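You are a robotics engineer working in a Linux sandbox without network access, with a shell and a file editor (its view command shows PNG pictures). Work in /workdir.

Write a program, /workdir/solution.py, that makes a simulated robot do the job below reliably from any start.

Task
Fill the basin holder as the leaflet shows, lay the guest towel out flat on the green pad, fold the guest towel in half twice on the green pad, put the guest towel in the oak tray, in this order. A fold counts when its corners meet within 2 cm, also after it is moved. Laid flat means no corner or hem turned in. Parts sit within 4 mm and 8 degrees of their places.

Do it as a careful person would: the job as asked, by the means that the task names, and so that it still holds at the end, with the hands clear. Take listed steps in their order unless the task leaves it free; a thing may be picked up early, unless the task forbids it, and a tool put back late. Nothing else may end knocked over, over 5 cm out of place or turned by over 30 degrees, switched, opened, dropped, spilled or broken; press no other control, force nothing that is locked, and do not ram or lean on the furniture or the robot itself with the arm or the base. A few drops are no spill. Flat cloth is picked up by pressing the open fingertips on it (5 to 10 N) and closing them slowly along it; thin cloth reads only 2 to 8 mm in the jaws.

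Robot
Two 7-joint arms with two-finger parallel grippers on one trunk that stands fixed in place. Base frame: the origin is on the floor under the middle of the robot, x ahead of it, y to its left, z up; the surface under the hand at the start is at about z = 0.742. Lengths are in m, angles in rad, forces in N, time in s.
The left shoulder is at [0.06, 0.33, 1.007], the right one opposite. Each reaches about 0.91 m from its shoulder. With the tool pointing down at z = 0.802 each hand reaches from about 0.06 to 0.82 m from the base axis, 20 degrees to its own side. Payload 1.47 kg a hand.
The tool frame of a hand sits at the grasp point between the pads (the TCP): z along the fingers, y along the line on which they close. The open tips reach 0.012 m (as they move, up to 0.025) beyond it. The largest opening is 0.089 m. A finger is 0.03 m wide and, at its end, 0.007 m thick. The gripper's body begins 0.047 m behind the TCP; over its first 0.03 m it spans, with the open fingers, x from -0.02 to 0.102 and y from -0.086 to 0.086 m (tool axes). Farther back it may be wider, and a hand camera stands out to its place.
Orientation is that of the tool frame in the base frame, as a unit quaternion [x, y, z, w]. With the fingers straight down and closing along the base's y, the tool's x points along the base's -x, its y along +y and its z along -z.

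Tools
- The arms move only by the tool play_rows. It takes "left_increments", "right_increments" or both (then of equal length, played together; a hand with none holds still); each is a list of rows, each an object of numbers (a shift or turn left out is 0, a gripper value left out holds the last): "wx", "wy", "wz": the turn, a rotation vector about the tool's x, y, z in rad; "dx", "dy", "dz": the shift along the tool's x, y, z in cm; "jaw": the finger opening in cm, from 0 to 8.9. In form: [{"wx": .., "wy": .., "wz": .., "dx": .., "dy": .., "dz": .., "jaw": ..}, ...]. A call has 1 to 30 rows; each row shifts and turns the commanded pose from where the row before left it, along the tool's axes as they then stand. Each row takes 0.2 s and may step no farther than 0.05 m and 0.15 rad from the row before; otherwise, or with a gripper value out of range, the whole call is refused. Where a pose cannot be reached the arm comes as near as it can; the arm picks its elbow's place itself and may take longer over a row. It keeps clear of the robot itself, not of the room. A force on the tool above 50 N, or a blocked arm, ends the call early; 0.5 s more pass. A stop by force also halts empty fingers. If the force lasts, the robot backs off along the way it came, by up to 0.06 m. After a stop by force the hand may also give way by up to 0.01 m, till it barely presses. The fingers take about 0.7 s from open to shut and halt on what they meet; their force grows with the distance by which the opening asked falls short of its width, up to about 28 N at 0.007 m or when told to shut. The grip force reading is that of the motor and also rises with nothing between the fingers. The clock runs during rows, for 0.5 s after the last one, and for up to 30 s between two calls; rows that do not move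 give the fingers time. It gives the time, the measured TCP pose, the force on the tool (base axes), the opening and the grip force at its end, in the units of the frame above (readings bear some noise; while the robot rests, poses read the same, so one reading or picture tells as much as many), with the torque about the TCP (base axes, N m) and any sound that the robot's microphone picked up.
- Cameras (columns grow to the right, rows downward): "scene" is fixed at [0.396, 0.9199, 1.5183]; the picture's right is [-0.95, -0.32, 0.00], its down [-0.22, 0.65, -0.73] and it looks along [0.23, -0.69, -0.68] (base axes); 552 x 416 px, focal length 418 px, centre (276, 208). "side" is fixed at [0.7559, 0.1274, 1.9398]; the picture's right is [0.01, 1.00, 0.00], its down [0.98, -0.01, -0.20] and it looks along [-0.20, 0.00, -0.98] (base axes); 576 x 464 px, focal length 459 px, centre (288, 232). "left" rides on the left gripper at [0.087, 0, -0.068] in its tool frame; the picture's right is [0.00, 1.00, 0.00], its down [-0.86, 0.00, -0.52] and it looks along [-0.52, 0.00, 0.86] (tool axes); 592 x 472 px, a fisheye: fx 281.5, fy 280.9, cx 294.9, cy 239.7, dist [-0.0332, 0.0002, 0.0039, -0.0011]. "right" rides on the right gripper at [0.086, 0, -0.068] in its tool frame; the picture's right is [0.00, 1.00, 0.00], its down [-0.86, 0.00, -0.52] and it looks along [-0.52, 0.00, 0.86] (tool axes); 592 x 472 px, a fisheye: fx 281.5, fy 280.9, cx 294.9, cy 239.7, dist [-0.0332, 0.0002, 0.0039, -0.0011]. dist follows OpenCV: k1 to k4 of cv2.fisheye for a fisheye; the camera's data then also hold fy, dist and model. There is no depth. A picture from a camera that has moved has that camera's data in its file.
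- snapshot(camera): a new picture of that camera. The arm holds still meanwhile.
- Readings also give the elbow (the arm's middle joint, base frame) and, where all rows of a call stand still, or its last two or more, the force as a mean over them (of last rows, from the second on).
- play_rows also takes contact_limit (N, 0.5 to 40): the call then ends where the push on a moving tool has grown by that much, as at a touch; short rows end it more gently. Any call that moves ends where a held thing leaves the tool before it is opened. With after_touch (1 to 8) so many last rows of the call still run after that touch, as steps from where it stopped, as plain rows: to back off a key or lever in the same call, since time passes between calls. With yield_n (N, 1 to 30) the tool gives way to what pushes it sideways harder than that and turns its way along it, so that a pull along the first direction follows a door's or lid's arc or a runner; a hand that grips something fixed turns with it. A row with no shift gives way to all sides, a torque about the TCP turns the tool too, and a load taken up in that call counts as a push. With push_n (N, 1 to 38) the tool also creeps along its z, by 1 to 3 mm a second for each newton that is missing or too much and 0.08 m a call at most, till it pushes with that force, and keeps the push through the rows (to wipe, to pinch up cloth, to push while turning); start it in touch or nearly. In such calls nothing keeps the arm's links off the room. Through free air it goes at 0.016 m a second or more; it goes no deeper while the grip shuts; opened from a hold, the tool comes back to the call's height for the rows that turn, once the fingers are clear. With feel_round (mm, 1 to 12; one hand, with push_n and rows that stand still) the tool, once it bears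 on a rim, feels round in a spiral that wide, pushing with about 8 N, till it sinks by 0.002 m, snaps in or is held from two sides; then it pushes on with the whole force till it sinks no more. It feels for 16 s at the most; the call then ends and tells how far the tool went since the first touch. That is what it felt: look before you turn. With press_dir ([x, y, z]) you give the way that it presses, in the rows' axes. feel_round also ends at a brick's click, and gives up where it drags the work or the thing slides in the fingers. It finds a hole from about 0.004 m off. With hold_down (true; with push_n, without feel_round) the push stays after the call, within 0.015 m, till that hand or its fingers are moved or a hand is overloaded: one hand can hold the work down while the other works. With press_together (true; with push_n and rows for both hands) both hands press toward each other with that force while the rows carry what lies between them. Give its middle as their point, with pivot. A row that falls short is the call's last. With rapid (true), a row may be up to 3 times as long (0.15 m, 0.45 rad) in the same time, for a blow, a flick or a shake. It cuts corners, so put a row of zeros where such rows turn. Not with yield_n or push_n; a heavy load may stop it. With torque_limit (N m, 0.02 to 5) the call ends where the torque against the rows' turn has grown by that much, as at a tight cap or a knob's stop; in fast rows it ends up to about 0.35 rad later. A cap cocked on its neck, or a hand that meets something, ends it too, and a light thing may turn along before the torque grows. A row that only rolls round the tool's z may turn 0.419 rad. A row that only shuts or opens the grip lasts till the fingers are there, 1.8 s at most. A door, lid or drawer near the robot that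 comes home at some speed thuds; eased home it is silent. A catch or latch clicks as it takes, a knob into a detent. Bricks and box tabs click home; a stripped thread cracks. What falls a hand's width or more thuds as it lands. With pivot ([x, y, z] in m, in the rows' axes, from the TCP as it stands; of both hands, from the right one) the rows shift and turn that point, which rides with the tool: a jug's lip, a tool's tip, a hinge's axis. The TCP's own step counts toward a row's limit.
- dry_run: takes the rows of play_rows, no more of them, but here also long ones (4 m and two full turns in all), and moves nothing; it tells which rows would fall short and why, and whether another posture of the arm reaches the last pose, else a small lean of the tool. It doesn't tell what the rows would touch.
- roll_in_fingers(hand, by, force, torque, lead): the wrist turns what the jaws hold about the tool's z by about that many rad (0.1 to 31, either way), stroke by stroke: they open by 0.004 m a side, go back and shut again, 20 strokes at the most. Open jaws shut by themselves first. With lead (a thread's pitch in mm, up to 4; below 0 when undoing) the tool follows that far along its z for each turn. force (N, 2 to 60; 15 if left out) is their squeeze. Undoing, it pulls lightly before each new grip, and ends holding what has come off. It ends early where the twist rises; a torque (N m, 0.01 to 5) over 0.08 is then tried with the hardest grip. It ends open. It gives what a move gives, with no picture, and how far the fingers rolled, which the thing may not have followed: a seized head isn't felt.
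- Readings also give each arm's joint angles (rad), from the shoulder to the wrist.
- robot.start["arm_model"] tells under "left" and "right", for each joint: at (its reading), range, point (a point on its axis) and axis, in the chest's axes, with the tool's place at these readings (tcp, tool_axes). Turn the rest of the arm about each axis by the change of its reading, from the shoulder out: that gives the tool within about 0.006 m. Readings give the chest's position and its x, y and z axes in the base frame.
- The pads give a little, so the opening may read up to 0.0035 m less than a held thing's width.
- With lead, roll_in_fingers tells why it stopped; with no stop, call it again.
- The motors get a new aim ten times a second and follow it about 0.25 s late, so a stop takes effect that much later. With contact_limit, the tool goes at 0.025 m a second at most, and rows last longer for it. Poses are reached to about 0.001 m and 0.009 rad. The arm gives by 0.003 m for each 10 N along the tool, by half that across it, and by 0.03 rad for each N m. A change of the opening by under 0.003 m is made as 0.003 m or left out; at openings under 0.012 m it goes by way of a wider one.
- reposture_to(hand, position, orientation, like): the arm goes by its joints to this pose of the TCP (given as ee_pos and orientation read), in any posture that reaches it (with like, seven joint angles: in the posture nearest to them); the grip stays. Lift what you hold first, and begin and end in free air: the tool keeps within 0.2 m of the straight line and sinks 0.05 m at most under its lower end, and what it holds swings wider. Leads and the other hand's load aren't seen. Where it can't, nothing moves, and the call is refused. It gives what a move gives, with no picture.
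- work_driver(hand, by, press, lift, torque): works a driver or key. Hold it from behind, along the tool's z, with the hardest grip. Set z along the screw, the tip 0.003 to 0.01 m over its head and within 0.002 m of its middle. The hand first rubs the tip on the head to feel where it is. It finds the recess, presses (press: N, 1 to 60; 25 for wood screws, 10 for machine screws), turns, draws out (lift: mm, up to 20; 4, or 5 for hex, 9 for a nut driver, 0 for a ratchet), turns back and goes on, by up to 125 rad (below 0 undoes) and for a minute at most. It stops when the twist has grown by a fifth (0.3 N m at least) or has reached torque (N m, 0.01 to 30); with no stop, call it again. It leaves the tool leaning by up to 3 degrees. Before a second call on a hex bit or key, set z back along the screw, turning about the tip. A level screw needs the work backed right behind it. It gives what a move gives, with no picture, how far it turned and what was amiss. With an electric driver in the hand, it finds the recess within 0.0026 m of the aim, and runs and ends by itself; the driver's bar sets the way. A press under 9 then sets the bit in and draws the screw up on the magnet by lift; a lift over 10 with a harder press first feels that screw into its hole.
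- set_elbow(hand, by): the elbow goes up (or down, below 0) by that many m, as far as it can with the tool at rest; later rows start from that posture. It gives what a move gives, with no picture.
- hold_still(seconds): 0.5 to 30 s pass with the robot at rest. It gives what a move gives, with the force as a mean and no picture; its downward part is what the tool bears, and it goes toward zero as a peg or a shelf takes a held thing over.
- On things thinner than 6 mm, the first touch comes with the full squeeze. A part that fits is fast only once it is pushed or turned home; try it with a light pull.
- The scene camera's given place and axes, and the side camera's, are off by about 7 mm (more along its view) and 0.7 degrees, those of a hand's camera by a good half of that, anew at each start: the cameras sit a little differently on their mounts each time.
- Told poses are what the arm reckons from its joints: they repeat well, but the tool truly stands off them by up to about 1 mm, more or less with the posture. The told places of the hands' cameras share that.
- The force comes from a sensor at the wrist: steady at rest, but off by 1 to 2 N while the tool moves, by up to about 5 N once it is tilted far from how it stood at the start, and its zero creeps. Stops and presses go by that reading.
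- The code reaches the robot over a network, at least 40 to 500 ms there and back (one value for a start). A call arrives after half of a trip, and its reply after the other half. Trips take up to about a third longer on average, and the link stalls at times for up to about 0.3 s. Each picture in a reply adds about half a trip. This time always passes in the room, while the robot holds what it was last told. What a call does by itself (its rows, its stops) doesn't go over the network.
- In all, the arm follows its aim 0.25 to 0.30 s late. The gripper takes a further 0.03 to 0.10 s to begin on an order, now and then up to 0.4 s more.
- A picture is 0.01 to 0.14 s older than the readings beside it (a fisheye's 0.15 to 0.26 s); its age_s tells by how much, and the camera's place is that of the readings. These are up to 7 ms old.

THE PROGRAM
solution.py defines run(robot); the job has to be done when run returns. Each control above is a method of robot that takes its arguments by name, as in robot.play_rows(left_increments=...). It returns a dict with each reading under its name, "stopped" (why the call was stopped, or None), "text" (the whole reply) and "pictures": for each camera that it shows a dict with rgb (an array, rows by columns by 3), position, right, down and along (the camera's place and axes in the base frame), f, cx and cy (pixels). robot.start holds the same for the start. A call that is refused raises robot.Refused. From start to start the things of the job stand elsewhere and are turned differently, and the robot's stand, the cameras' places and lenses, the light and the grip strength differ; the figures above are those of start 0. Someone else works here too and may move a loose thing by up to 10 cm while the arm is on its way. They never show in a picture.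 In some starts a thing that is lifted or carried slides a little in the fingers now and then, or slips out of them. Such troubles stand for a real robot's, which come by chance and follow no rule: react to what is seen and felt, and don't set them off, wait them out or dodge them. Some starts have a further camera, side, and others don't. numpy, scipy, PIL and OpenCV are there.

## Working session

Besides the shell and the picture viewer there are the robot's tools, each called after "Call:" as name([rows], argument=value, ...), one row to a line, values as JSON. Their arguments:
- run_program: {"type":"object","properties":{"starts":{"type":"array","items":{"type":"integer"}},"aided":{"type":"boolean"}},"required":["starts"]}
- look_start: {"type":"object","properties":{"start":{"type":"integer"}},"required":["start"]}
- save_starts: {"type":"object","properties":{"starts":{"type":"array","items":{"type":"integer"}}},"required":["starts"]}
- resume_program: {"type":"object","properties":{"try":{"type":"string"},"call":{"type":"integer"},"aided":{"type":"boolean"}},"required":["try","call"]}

Start 0 reads:
time: 0.0
left_ee_pos: [0.3945, 0.3835, 1.083]
left_orientation: [0.0, 1.0, 0.0, 0.0]
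left_force: [0.0, 0.0, 0.0]
left_moment: [0.0, 0.0, 0.0]
left_opening: 0.0887
left_grasp_force: 0.1
left_joint angles: [-0.965, -0.599, 0.581, 2.143, 0.314, 1.52, 2.656]
left_elbow: [0.01, 0.2079, 1.2741]
right_ee_pos: [0.4602, -0.0485, 1.0154]
right_orientation: [-0.001, 1.0, 0.0, 0.0]
right_force: [0.0, 0.0, 0.0]
right_moment: [0.0, 0.0, 0.0]
right_opening: 0.0887
right_grasp_force: 0.0
right_joint angles: [0.524, 0.038, 0.089, 1.855, -0.003, 1.246, -2.527]
right_elbow: [0.1129, -0.2939, 1.2981]
chest position: [-0.0001, -0.0002, 1.0071]
chest axes: [[1.0, 0.0004, 0.0], [-0.0004, 1.0, 0.0], [0.0, 0.0, 1.0]]
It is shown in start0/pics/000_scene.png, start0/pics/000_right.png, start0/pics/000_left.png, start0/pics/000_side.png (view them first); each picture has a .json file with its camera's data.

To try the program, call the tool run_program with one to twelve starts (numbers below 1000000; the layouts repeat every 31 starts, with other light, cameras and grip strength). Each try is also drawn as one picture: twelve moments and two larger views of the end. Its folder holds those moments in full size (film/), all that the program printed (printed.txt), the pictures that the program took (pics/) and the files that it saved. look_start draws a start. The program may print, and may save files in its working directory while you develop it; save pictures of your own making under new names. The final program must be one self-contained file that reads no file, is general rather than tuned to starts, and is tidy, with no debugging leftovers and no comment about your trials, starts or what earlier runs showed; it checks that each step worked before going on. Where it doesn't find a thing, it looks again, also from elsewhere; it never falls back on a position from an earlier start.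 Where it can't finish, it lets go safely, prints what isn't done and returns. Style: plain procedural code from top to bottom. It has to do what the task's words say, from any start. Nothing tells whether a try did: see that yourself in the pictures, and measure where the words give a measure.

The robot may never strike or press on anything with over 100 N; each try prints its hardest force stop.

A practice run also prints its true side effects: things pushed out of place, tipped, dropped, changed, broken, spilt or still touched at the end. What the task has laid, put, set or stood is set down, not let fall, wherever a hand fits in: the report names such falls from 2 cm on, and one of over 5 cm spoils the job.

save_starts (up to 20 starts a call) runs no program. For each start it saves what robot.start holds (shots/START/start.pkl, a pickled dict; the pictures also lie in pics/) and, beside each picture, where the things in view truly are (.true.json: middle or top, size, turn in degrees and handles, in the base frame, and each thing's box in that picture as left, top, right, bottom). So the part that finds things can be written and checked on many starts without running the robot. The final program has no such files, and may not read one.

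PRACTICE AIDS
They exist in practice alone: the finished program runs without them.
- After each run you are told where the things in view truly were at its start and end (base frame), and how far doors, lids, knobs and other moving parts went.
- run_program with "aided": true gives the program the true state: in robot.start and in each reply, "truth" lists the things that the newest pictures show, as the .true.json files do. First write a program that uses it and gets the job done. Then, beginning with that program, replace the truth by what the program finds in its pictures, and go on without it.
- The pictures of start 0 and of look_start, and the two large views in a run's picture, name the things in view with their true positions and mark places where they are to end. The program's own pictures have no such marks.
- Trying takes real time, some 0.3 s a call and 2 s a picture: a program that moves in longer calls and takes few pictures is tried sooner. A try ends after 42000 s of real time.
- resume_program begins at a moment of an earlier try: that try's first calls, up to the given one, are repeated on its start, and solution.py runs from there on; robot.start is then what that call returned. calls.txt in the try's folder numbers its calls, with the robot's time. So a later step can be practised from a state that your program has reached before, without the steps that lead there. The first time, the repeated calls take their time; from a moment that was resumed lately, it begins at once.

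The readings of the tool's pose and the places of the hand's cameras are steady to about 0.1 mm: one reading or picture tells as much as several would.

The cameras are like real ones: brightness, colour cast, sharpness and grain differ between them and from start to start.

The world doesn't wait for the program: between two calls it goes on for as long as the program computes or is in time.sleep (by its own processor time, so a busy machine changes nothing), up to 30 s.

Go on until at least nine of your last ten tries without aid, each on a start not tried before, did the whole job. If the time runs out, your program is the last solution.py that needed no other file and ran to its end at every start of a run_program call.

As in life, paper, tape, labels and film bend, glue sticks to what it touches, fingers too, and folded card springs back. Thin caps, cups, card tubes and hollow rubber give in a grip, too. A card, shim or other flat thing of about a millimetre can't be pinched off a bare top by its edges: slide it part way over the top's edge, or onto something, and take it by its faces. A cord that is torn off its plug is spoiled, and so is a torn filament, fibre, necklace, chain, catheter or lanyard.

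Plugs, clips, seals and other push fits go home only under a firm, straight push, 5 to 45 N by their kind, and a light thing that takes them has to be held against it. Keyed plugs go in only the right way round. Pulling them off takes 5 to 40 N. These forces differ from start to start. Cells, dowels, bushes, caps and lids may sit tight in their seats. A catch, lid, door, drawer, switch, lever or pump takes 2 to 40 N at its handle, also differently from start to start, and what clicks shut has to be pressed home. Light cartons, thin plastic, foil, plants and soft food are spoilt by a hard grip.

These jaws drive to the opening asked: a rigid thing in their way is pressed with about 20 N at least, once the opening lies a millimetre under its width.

```bash
cd /workdir; ls -laR . | head -50; cat start0/pics/*.json; nproc; free -g; python3 -V
```

```text
.:
total 16
drwxr-xr-x  4 agent agent 4096 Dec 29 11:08 .
drwxr-xr-x 22 root  root  4096 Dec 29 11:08 ..
drwxr-xr-x  2 agent agent 4096 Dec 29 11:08 pics
drwxr-xr-x  3 agent agent 4096 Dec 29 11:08 start0

./pics:
total 8
drwxr-xr-x 2 agent agent 4096 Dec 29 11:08 .
drwxr-xr-x 4 agent agent 4096 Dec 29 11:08 ..

./start0:
total 12
drwxr-xr-x 3 agent agent 4096 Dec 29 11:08 .
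drwxr-xr-x 4 agent agent 4096 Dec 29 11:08 ..
drwxr-xr-x 2 agent agent 4096 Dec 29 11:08 pics

./start0/pics:
total 1412
drwxr-xr-x 2 agent agent   4096 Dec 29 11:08 .
drwxr-xr-x 3 agent agent   4096 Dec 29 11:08 ..
-rw-r--r-- 1 agent agent    272 Jan  1  1970 000_left.json
-rw-r--r-- 1 agent agent 344628 Jan  1  1970 000_left.png
-rw-r--r-- 1 agent agent    274 Jan  1  1970 000_right.json
-rw-r--r-- 1 agent agent 331231 Jan  1  1970 000_right.png
-rw-r--r-- 1 agent agent    198 Jan  1  1970 000_scene.json
-rw-r--r-- 1 agent agent 362316 Jan  1  1970 000_scene.png
-rw-r--r-- 1 agent agent    194 Jan  1  1970 000_side.json
-rw-r--r-- 1 agent agent 376787 Jan  1  1970 000_side.png
{"position": [0.3075, 0.383, 1.1508], "right": [0.0005, 1.0, 0.0002], "down": [0.8562, -0.0006, 0.5166], "along": [0.5166, -0.0002, -0.8562], "f": 281.5, "cx": 294.9, "cy": 239.7, "fy": 280.9, "dist": [-0.0332, 0.0002, 0.0039, -0.0011], "model": "fisheye", "age_s": 0.175}{"position": [0.3733, -0.0478, 1.0827], "right": [0.0004, 1.0, -0.0008], "down": [0.8563, 0.0001, 0.5164], "along": [0.5164, -0.0008, -0.8563], "f": 281.5, "cx": 294.9, "cy": 239.7, "fy": 280.9, "dist": [-0.0332, 0.0002, 0.0039, -0.0011], "model": "fisheye", "age_s": 0.246}{"position": [0.396, 0.9199, 1.5183], "right": [-0.9479, -0.3185, 0.0], "down": [-0.2168, 0.6452, -0.7326], "along": [0.2333, -0.6944, -0.6807], "f": 418.4, "cx": 276.0, "cy": 208.0, "age_s": 0.035}{"position": [0.7559, 0.1274, 1.9398], "right": [0.0056, 1.0, 0.0], "down": [0.9792, -0.0055, -0.2029], "along": [-0.2029, 0.0011, -0.9792], "f": 458.9, "cx": 288.0, "cy": 232.0, "age_s": 0.043}2
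               total        used        free      shared  buff/cache   available
Mem:               3           0           3           0           0           3
Swap:              0           0           0
Python 3.13.15
```

View /workdir/start0/pics/000_scene.png

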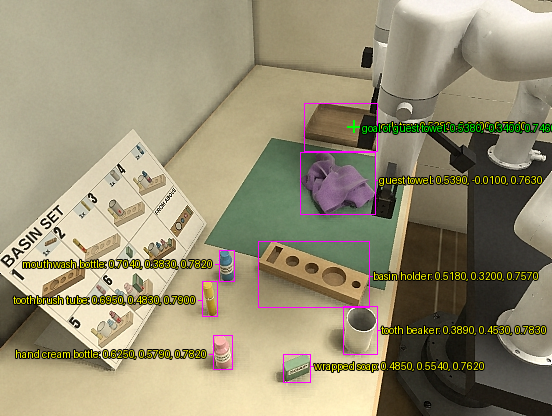

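View /workdir/start0/pics/000_side.png

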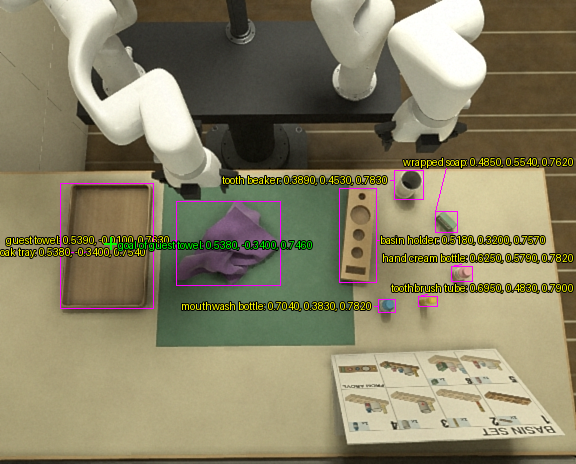

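View /workdir/start0/pics/000_left.png

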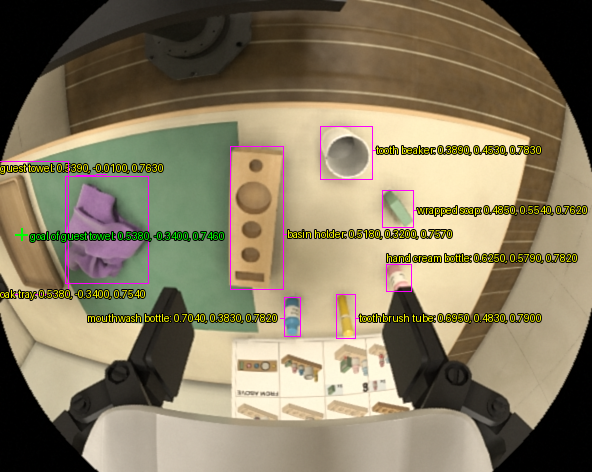

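View /workdir/start0/pics/000_right.png

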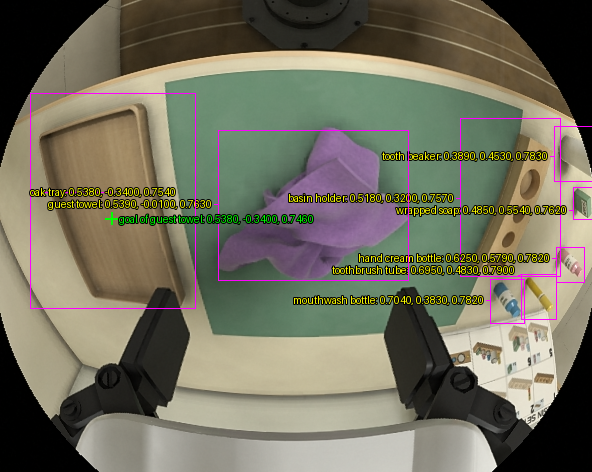

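Call:
save_starts(starts=[0,1,2,3,4,5,6,7,8,9,10,11,12,13,14,15,16,17,18,19])

```text
shots/0: start.pkl, pics/000_scene.true.json, pics/000_right.true.json, pics/000_left.true.json, pics/000_side.true.json
shots/1: start.pkl, pics/000_scene.true.json, pics/000_right.true.json, pics/000_left.true.json, pics/000_side.true.json
shots/2: start.pkl, pics/000_scene.true.json, pics/000_right.true.json, pics/000_left.true.json, pics/000_side.true.json
shots/3: start.pkl, pics/000_scene.true.json, pics/000_right.true.json, pics/000_left.true.json, pics/000_side.true.json
shots/4: start.pkl, pics/000_scene.true.json, pics/000_right.true.json, pics/000_left.true.json, pics/000_side.true.json
shots/5: start.pkl, pics/000_scene.true.json, pics/000_right.true.json, pics/000_left.true.json, pics/000_side.true.json
shots/6: start.pkl, pics/000_scene.true.json, pics/000_right.true.json, pics/000_left.true.json, pics/000_side.true.json
shots/7: start.pkl, pics/000_scene.true.json, pics/000_right.true.json, pics/000_left.true.json, pics/000_side.true.json
shots/8: start.pkl, pics/000_scene.true.json, pics/000_right.true.json, pics/000_left.true.json, pics/000_side.true.json
shots/9: start.pkl, pics/000_scene.true.json, pics/000_right.true.json, pics/000_left.true.json, pics/000_side.true.json
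shots/10: start.pkl, pics/000_scene.true.json, pics/000_right.true.json, pics/000_left.true.json, pics/000_side.true.json
shots/11: start.pkl, pics/000_scene.true.json, pics/000_right.true.json, pics/000_left.true.json, pics/000_side.true.json
shots/12: start.pkl, pics/000_scene.true.json, pics/000_right.true.json, pics/000_left.true.json, pics/000_side.true.json
shots/13: start.pkl, pics/000_scene.true.json, pics/000_right.true.json, pics/000_left.true.json, pics/000_side.true.json
shots/14: start.pkl, pics/000_scene.true.json, pics/000_right.true.json, pics/000_left.true.json, pics/000_side.true.json
shots/15: start.pkl, pics/000_scene.true.json, pics/000_right.true.json, pics/000_left.true.json, pics/000_side.true.json
shots/16: start.pkl, pics/000_scene.true.json, pics/000_right.true.json, pics/000_left.true.json, pics/000_side.true.json
shots/17: start.pkl, pics/000_scene.true.json, pics/000_right.true.json, pics/000_left.true.json, pics/000_side.true.json
shots/18: start.pkl, pics/000_scene.true.json, pics/000_right.true.json, pics/000_left.true.json, pics/000_side.true.json
shots/19: start.pkl, pics/000_scene.true.json, pics/000_right.true.json, pics/000_left.true.json, pics/000_side.true.json
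```

```bash
cd /workdir; ls -R shots | head -40; cat shots/0/pics/*side*.true.json; python3 -c "
import pickle
d=pickle.load(open('shots/0/start.pkl','rb'))
for k,v in d.items():
    if k!='pictures': print(k, repr(v))
for k,v in d['pictures'].items(): print(k,{a:(b if a!='rgb' else b.shape) for a,b in v.items()})
"; pip list 2>/dev/null
```

```text
shots:
0
1
10
11
12
13
14
15
16
17
18
19
2
3
4
5
6
7
8
9

shots/0:
pics
start.pkl

shots/0/pics:
000_left.json
000_left.png
000_left.true.json
000_right.json
000_right.png
000_right.true.json
000_scene.json
000_scene.png
000_scene.true.json
000_side.json
000_side.png
000_side.true.json

{"time_s": 0.0, "things": [{"name": "basin holder", "centre": [0.518, 0.32, 0.757], "size": [0.243, 0.072, 0.03], "yaw": -7.0, "tilt": 2, "foot_top_z": [0.74, 0.773], "box": [339, 188, 376, 282]}, {"name": "toothbrush tube", "centre": [0.695, 0.483, 0.79], "size": [0.02, 0.02, 0.1], "yaw": -123.0, "tilt": 0, "foot_top_z": [0.74, 0.84], "box": [418, 296, 437, 306]}, {"name": "tooth beaker", "centre": [0.389, 0.453, 0.783], "size": [0.056, 0.055, 0.085], "yaw": 157.0, "tilt": 0, "foot_top_z": [0.74, 0.825], "box": [394, 170, 423, 199]}, {"name": "mouthwash bottle", "centre": [0.704, 0.383, 0.782], "size": [0.03, 0.03, 0.083], "yaw": -61.0, "tilt": 0, "foot_top_z": [0.74, 0.823], "box": [378, 299, 395, 312]}, {"name": "hand cream bottle", "centre": [0.625, 0.579, 0.782], "size": [0.03, 0.03, 0.083], "yaw": -63.0, "tilt": 0, "foot_top_z": [0.74, 0.823], "box": [451, 266, 472, 281]}, {"name": "wrapped soap", "centre": [0.485, 0.554, 0.762], "size": [0.018, 0.05, 0.045], "yaw": 132.0, "tilt": 0, "foot_top_z": [0.74, 0.785], "box": [435, 211, 457, 232]}, {"name": "guest towel", "centre": [0.539, -0.01, 0.763], "corners": [[0.424, 0.002, 0.757], [0.63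, -0.158, 0.748], [0.645, -0.011, 0.745], [0.54, 0.113, 0.757]], "top_z": 0.805, "own_corners": [[0.43, 0.007, 0.745], [0.505, -0.079, 0.746], [0.63, -0.158, 0.748], [0.448, 0.001, 0.804]], "lies_open": 0.26, "box": [176, 201, 280, 285]}, {"name": "green pad", "top": [0.578, 0.05, 0.742], "size": [0.5, 0.44], "yaw": -90.0}, {"name": "towel tray", "top": [0.538, -0.34, 0.746], "size": [0.203, 0.318], "yaw": -90.0}, {"name": "oak tray", "centre": [0.538, -0.34, 0.754], "size": [0.215, 0.33, 0.028], "yaw": -90.0, "tilt": 0, "foot_top_z": [0.74, 0.768], "box": [60, 183, 153, 308]}]}stopped None
text 'time: 0.0\nleft_ee_pos: [0.3945, 0.3835, 1.083]\nleft_orientation: [0.0, 1.0, 0.0, 0.0]\nleft_force: [0.0, 0.0, 0.0]\nleft_moment: [0.0, 0.0, 0.0]\nleft_opening: 0.0887\nleft_grasp_force: 0.1\nleft_joint angles: [-0.965, -0.599, 0.581, 2.143, 0.314, 1.52, 2.656]\nleft_elbow: [0.01, 0.2079, 1.2741]\nright_ee_pos: [0.4602, -0.0485, 1.0154]\nright_orientation: [-0.001, 1.0, 0.0, 0.0]\nright_force: [0.0, 0.0, 0.0]\nright_moment: [0.0, 0.0, 0.0]\nright_opening: 0.0887\nright_grasp_force: 0.0\nright_joint angles: [0.524, 0.038, 0.089, 1.855, -0.003, 1.246, -2.527]\nright_elbow: [0.1129, -0.2939, 1.2981]\nchest position: [-0.0001, -0.0002, 1.0071]\nchest axes: [[1.0, 0.0004, 0.0], [-0.0004, 1.0, 0.0], [0.0, 0.0, 1.0]]'
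time 0.0
left_ee_pos [0.3945, 0.3835, 1.083]
left_orientation [0.0, 1.0, 0.0, 0.0]
left_force [0.0, 0.0, 0.0]
left_moment [0.0, 0.0, 0.0]
left_opening 0.0887
left_grasp_force 0.1
left_joint angles [-0.965, -0.599, 0.581, 2.143, 0.314, 1.52, 2.656]
left_elbow [0.01, 0.2079, 1.2741]
right_ee_pos [0.4602, -0.0485, 1.0154]
right_orientation [-0.001, 1.0, 0.0, 0.0]
right_force [0.0, 0.0, 0.0]
right_moment [0.0, 0.0, 0.0]
right_opening 0.0887
right_grasp_force 0.0
right_joint angles [0.524, 0.038, 0.089, 1.855, -0.003, 1.246, -2.527]
right_elbow [0.1129, -0.2939, 1.2981]
chest position [-0.0001, -0.0002, 1.0071]
chest axes [[1.0, 0.0004, 0.0], [-0.0004, 1.0, 0.0], [0.0, 0.0, 1.0]]
arm_model {'left': {'at': [-0.96552, -0.59865, 0.5805, 2.14257, 0.31451, 1.51931, 2.65657], 'range': [[-3.05433, 3.05433], [-2.02458, 2.05949], [-3.05433, 3.05433], [-0.05236, 3.15905], [-3.05433, 3.05433], [-1.65806, 3.10669], [-3.05433, 3.05433]], 'point': [[0.06, 0.33, 0.0], [0.06, 0.33, 0.0], [-0.0339, 0.1942, 0.242], [0.0104, 0.2076, 0.2668], [0.3274, 0.3478, 0.323], [0.3274, 0.3478, 0.323], [0.3947, 0.3833, 0.226]], 'axis': [[0.0, 0.0, -1.0], [-0.8224, 0.5689, 0.0], [0.3206, 0.4635, -0.8261], [-0.4299, 0.8483, 0.3091], [-0.8833, -0.4661, 0.0508], [-0.4667, 0.8844, 0.0002], [-0.0005, -0.0005, 1.0]], 'slides': [False, False, False, False, False, False, False], 'tcp': [0.3947, 0.3834, 0.0762], 'tool_axes': [[-1.0, -0.0004, -0.0005], [-0.0004, 1.0, 0.0005], [0.0005, 0.0005, -1.0]]}, 'right': {'at': [0.52447, 0.03892, 0.08988, 1.85616, -0.00401, 1.24686, -2.52671], 'range': [[-3.05433, 3.05433], [-2.02458, 2.05949], [-3.05433, 3.05433], [-0.05236, 3.15905], [-3.05433, 3.05433], [-1.65806, 3.10669], [-3.05433, 3.05433]], 'point': [[0.06, -0.33, 0.0], [0.06, -0.33, 0.0], [0.0699, -0.3243, 0.2928], [0.1127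, -0.294, 0.2907], [0.3982, -0.0926, 0.2551], [0.3982, -0.0926, 0.2551], [0.4602, -0.0488, 0.1581]], 'axis': [[0.0, 0.0, 1.0], [-0.5007, 0.8656, 0.0], [0.0337, 0.0195, 0.9992], [-0.5763, 0.8172, 0.0035], [0.774, 0.5472, -0.3185], [-0.5773, 0.8165, -0.0002], [0.0, -0.0003, -1.0]], 'slides': [False, False, False, False, False, False, False], 'tcp': [0.4602, -0.0488, 0.0083], 'tool_axes': [[-1.0, -0.0007, 0.0001], [-0.0007, 1.0, -0.0003], [0.0, -0.0003, -1.0]]}}
scene {'position': array([0.396 , 0.9199, 1.5183]), 'right': array([-0.9479, -0.3185,  0.    ]), 'down': array([-0.2168,  0.6452, -0.7326]), 'along': array([ 0.2333, -0.6944, -0.6807]), 'f': 418.4, 'cx': 276.0, 'cy': 208.0, 'age_s': 0.035, 'rgb': (416, 552, 3)}
right {'position': array([ 0.3733, -0.0478,  1.0827]), 'right': array([ 4.e-04,  1.e+00, -8.e-04]), 'down': array([8.563e-01, 1.000e-04, 5.164e-01]), 'along': array([ 5.164e-01, -8.000e-04, -8.563e-01]), 'f': 281.5, 'cx': 294.9, 'cy': 239.7, 'fy': 280.9, 'dist': array([-0.0332,  0.0002,  0.0039, -0.0011]), 'model': 'fisheye', 'age_s': 0.246, 'rgb': (472, 592, 3)}
left {'position': array([0.3075, 0.383 , 1.1508]), 'right': array([5.e-04, 1.e+00, 2.e-04]), 'down': array([ 8.562e-01, -6.000e-04,  5.166e-01]), 'along': array([ 5.166e-01, -2.000e-04, -8.562e-01]), 'f': 281.5, 'cx': 294.9, 'cy': 239.7, 'fy': 280.9, 'dist': array([-0.0332,  0.0002,  0.0039, -0.0011]), 'model': 'fisheye', 'age_s': 0.175, 'rgb': (472, 592, 3)}
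side {'position': array([0.7559, 0.1274, 1.9398]), 'right': array([0.0056, 1.    , 0.    ]), 'down': array([ 0.9792, -0.0055, -0.2029]), 'along': array([-0.2029,  0.0011, -0.9792]), 'f': 458.9, 'cx': 288.0, 'cy': 232.0, 'age_s': 0.043, 'rgb': (464, 576, 3)}
```

Call:
save_starts(starts=[20,21,22,23,24,25,26,27,28,29,30,31,32,33,34,35,36,37,38,39])

```text
shots/20: start.pkl, pics/000_scene.true.json, pics/000_right.true.json, pics/000_left.true.json, pics/000_side.true.json
shots/21: start.pkl, pics/000_scene.true.json, pics/000_right.true.json, pics/000_left.true.json, pics/000_side.true.json
shots/22: start.pkl, pics/000_scene.true.json, pics/000_right.true.json, pics/000_left.true.json, pics/000_side.true.json
shots/23: start.pkl, pics/000_scene.true.json, pics/000_right.true.json, pics/000_left.true.json, pics/000_side.true.json
shots/24: start.pkl, pics/000_scene.true.json, pics/000_right.true.json, pics/000_left.true.json, pics/000_side.true.json
shots/25: start.pkl, pics/000_scene.true.json, pics/000_right.true.json, pics/000_left.true.json, pics/000_side.true.json
shots/26: start.pkl, pics/000_scene.true.json, pics/000_right.true.json, pics/000_left.true.json, pics/000_side.true.json
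shots/27: start.pkl, pics/000_scene.true.json, pics/000_right.true.json, pics/000_left.true.json, pics/000_side.true.json
shots/28: start.pkl, pics/000_scene.true.json, pics/000_right.true.json, pics/000_left.true.json, pics/000_side.true.json
shots/29: start.pkl, pics/000_scene.true.json, pics/000_right.true.json, pics/000_left.true.json, pics/000_side.true.json
shots/30: start.pkl, pics/000_scene.true.json, pics/000_right.true.json, pics/000_left.true.json, pics/000_side.true.json
shots/31: start.pkl, pics/000_scene.true.json, pics/000_right.true.json, pics/000_left.true.json, pics/000_side.true.json
shots/32: start.pkl, pics/000_scene.true.json, pics/000_right.true.json, pics/000_left.true.json, pics/000_side.true.json
shots/33: start.pkl, pics/000_scene.true.json, pics/000_right.true.json, pics/000_left.true.json, pics/000_side.true.json
shots/34: start.pkl, pics/000_scene.true.json, pics/000_right.true.json, pics/000_left.true.json, pics/000_side.true.json
shots/35: start.pkl, pics/000_scene.true.json, pics/000_right.true.json, pics/000_left.true.json, pics/000_side.true.json
shots/36: start.pkl, pics/000_scene.true.json, pics/000_right.true.json, pics/000_left.true.json, pics/000_side.true.json
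shots/37: start.pkl, pics/000_scene.true.json, pics/000_right.true.json, pics/000_left.true.json, pics/000_side.true.json
shots/38: start.pkl, pics/000_scene.true.json, pics/000_right.true.json, pics/000_left.true.json, pics/000_side.true.json
shots/39: start.pkl, pics/000_scene.true.json, pics/000_right.true.json, pics/000_left.true.json, pics/000_side.true.json
```

```bash
cd /workdir; mkdir -p dev v; cat > dev/mont.py <<'E'
import sys, cv2, numpy as np
def mont(files, out, cols=3, scale=1.0, labels=None):
    ims=[]
    for i,f in enumerate(files):
        im=cv2.imread(f) if isinstance(f,str) else f
        if im is None: im=np.zeros((100,100,3),np.uint8)
        im=cv2.resize(im,None,fx=scale,fy=scale,interpolation=cv2.INTER_AREA if scale<1 else cv2.INTER_CUBIC)
        lab=labels[i] if labels else (f[-34:] if isinstance(f,str) else str(i))
        cv2.putText(im,str(lab),(4,14),0,0.45,(0,0,255),1)
        ims.append(im)
    h=max(i.shape[0] for i in ims); w=max(i.shape[1] for i in ims)
    rows=(len(ims)+cols-1)//cols
    M=np.zeros((rows*h,cols*w,3),np.uint8)
    for k,im in enumerate(ims):
        M[k//cols*h:k//cols*h+im.shape[0],k%cols*w:k%cols*w+im.shape[1]]=im
    cv2.imwrite(out,M)
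if __name__=='__main__':
    mont(sys.argv[4:],sys.argv[1],int(sys.argv[2]),float(sys.argv[3]))
E
python3 dev/mont.py v/m1.png 3 1 shots/{1,2,3,4,5,6,7,8,9}/pics/000_scene.png; python3 -c "
import numpy,scipy,cv2,PIL;print(numpy.__version__,scipy.__version__,cv2.__version__,PIL.__version__)"; python3 -m pip list 2>/dev/null; ls $(python3 -c "import numpy,os;print(os.path.dirname(os.path.dirname(numpy.__file__)))"); which gcc g++ cc
```

```text
2.3.5 1.16.1 4.12.0 12.3.0
OpenGL
PIL
__pycache__
absl
absl_py-2.2.2.dist-info
etils
etils-1.12.0.dist-info
fsspec
fsspec-2024.12.0.dist-info
glfw
glfw-2.10.0.dist-info
importlib_resources
importlib_resources-6.4.4.dist-info
mujoco
mujoco-3.10.0.dist-info
mujoco.libs
numpy
numpy-2.3.5.dist-info
numpy.libs
pillow-12.3.0.dist-info
pillow.libs
pyopengl-3.1.10.dist-info
scipy
scipy-1.16.1.dist-info
scipy.libs
typing_extensions-4.15.0.dist-info
typing_extensions.py
zipp
zipp-3.21.0.dist-infowhich: no gcc in (/usr/local/sbin:/usr/local/bin:/usr/sbin:/usr/bin:/sbin:/bin)
which: no g++ in (/usr/local/sbin:/usr/local/bin:/usr/sbin:/usr/bin:/sbin:/bin)
which: no cc in (/usr/local/sbin:/usr/local/bin:/usr/sbin:/usr/bin:/sbin:/bin)
```

View /workdir/v/m1.png

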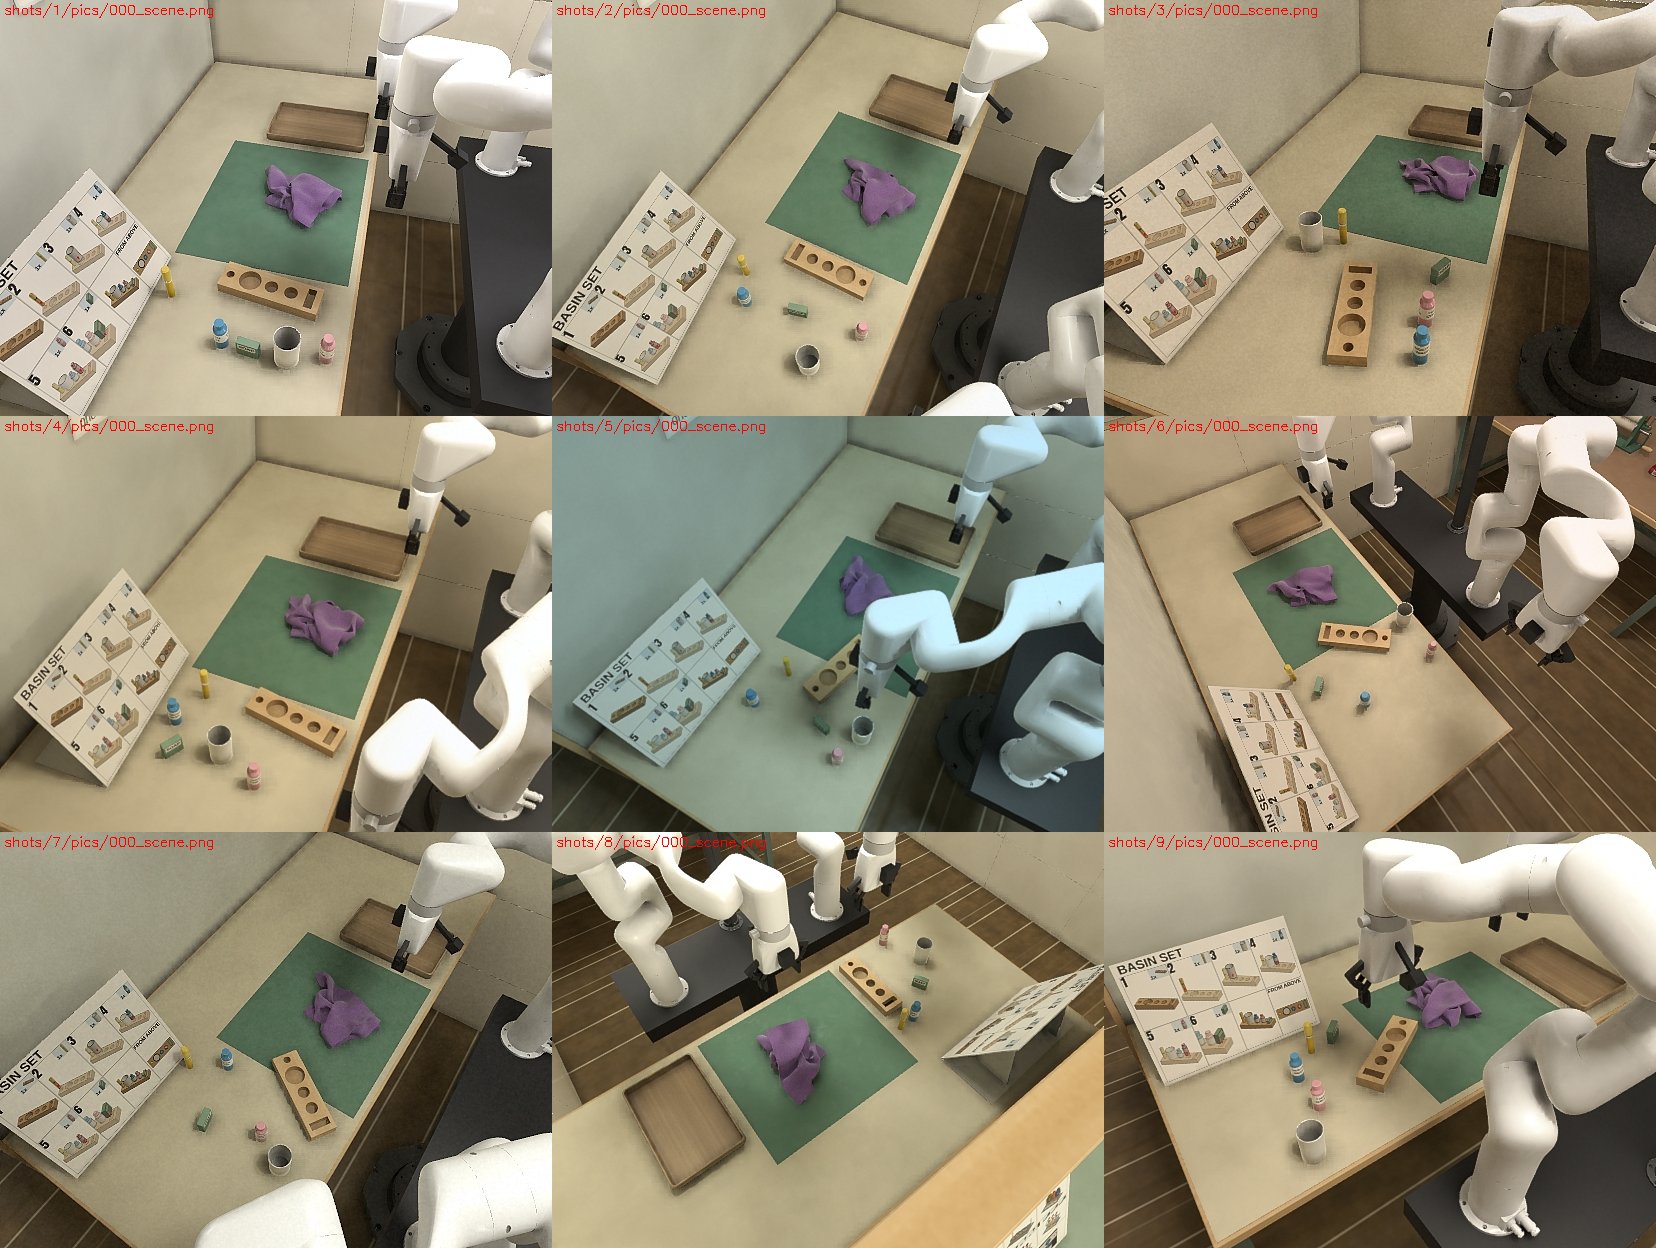

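```bash
cd /workdir; python3 dev/mont.py v/m1.png 3 1 shots/{1,2,3,4,5,6,7,8,9}/pics/000_side.png; cat > dev/tab.py <<'E'
import json,glob,pickle,numpy as np
for s in range(40):
    T={}
    for f in glob.glob(f'shots/{s}/pics/*.true.json'):
        for t in json.load(open(f))['things']: T[t['name']]=t
    d=pickle.load(open(f'shots/{s}/start.pkl','rb'))
    o=f'{s:2d} '
    for n in ['basin holder','toothbrush tube','tooth beaker','mouthwash bottle','hand cream bottle','wrapped soap','green pad','oak tray']:
        t=T.get(n)
        if t is None: o+=' ---';continue
        c=t.get('centre',t.get('top'))
        o+=f"|{c[0]:.3f} {c[1]:.3f}"+(f" {t['yaw']:4.0f}" if n in('basin holder','wrapped soap','green pad','oak tray') else '')
    print(o,T['green pad']['top'][2],T['green pad']['size'],T['guest towel']['lies_open'], set(T)-{'basin holder','toothbrush tube','tooth beaker','mouthwash bottle','hand cream bottle','wrapped soap','green pad','oak tray','guest towel','towel tray'})
E
python3 dev/tab.py
```

```text
 0 |0.518 0.320   -7|0.695 0.483|0.389 0.453|0.704 0.383|0.625 0.579|0.485 0.554  132|0.578 0.050  -90|0.538 -0.340  -90 0.742 [0.5, 0.44] 0.26 set()
 1 |0.630 0.320  174|0.857 0.379|0.556 0.471|0.700 0.470|0.476 0.450|0.637 0.478   85|0.678 0.000  -90|0.638 -0.390  -90 0.742 [0.5, 0.44] 0.26 set()
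 2 |0.614 0.261   -1|0.815 0.367|0.547 0.507|0.770 0.438|0.461 0.385|0.632 0.404  103|0.628 -0.050  -90|0.588 -0.440  -90 0.742 [0.5, 0.44] 0.26 set()
 3 |0.633 0.540  -75|0.741 0.345|0.805 0.382|0.481 0.598|0.493 0.514|0.494 0.384  156|0.628 0.050  -90|0.588 -0.340  -90 0.742 [0.5, 0.44] 0.26 set()
 4 |0.533 0.323  171|0.772 0.329|0.662 0.468|0.807 0.424|0.561 0.508|0.772 0.502  149|0.628 0.000  -90 --- 0.742 [0.5, 0.44] 0.26 set()
 5 |0.614 0.315 -107|0.745 0.398|0.471 0.467|0.785 0.525|0.499 0.555|0.578 0.498 -104|0.628 0.050  -90|0.588 -0.340  -90 0.742 [0.5, 0.44] 0.26 set()
 6 |0.558 0.221  -41|0.802 0.235|0.379 0.260|0.653 0.433|0.381 0.414|0.749 0.311  -42|0.578 -0.050  -90|0.538 -0.440  -90 0.742 [0.5, 0.44] 0.26 set()
 7 |0.497 0.174  147|0.805 0.271|0.445 0.364|0.717 0.212|0.524 0.328|0.665 0.377 -166|0.578 -0.100  -90|0.538 -0.490  -90 0.742 [0.5, 0.44] 0.28 set()
 8 |0.449 0.217    0|0.631 0.192|0.461 0.441|0.627 0.249|0.320 0.389|0.545 0.356  -64|0.528 -0.100  -90 --- 0.742 [0.5, 0.44] 0.27 set()Traceback (most recent call last):
  File "/workdir/dev/tab.py", line 13, in <module>
    print(o,T['green pad']['top'][2],T['green pad']['size'],T['guest towel']['lies_open'], set(T)-{'basin holder','toothbrush tube','tooth beaker','mouthwash bottle','hand cream bottle','wrapped soap','green pad','oak tray','guest towel','towel tray'})
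            ~^^^^^^^^^^^^^
KeyError: 'green pad'
```

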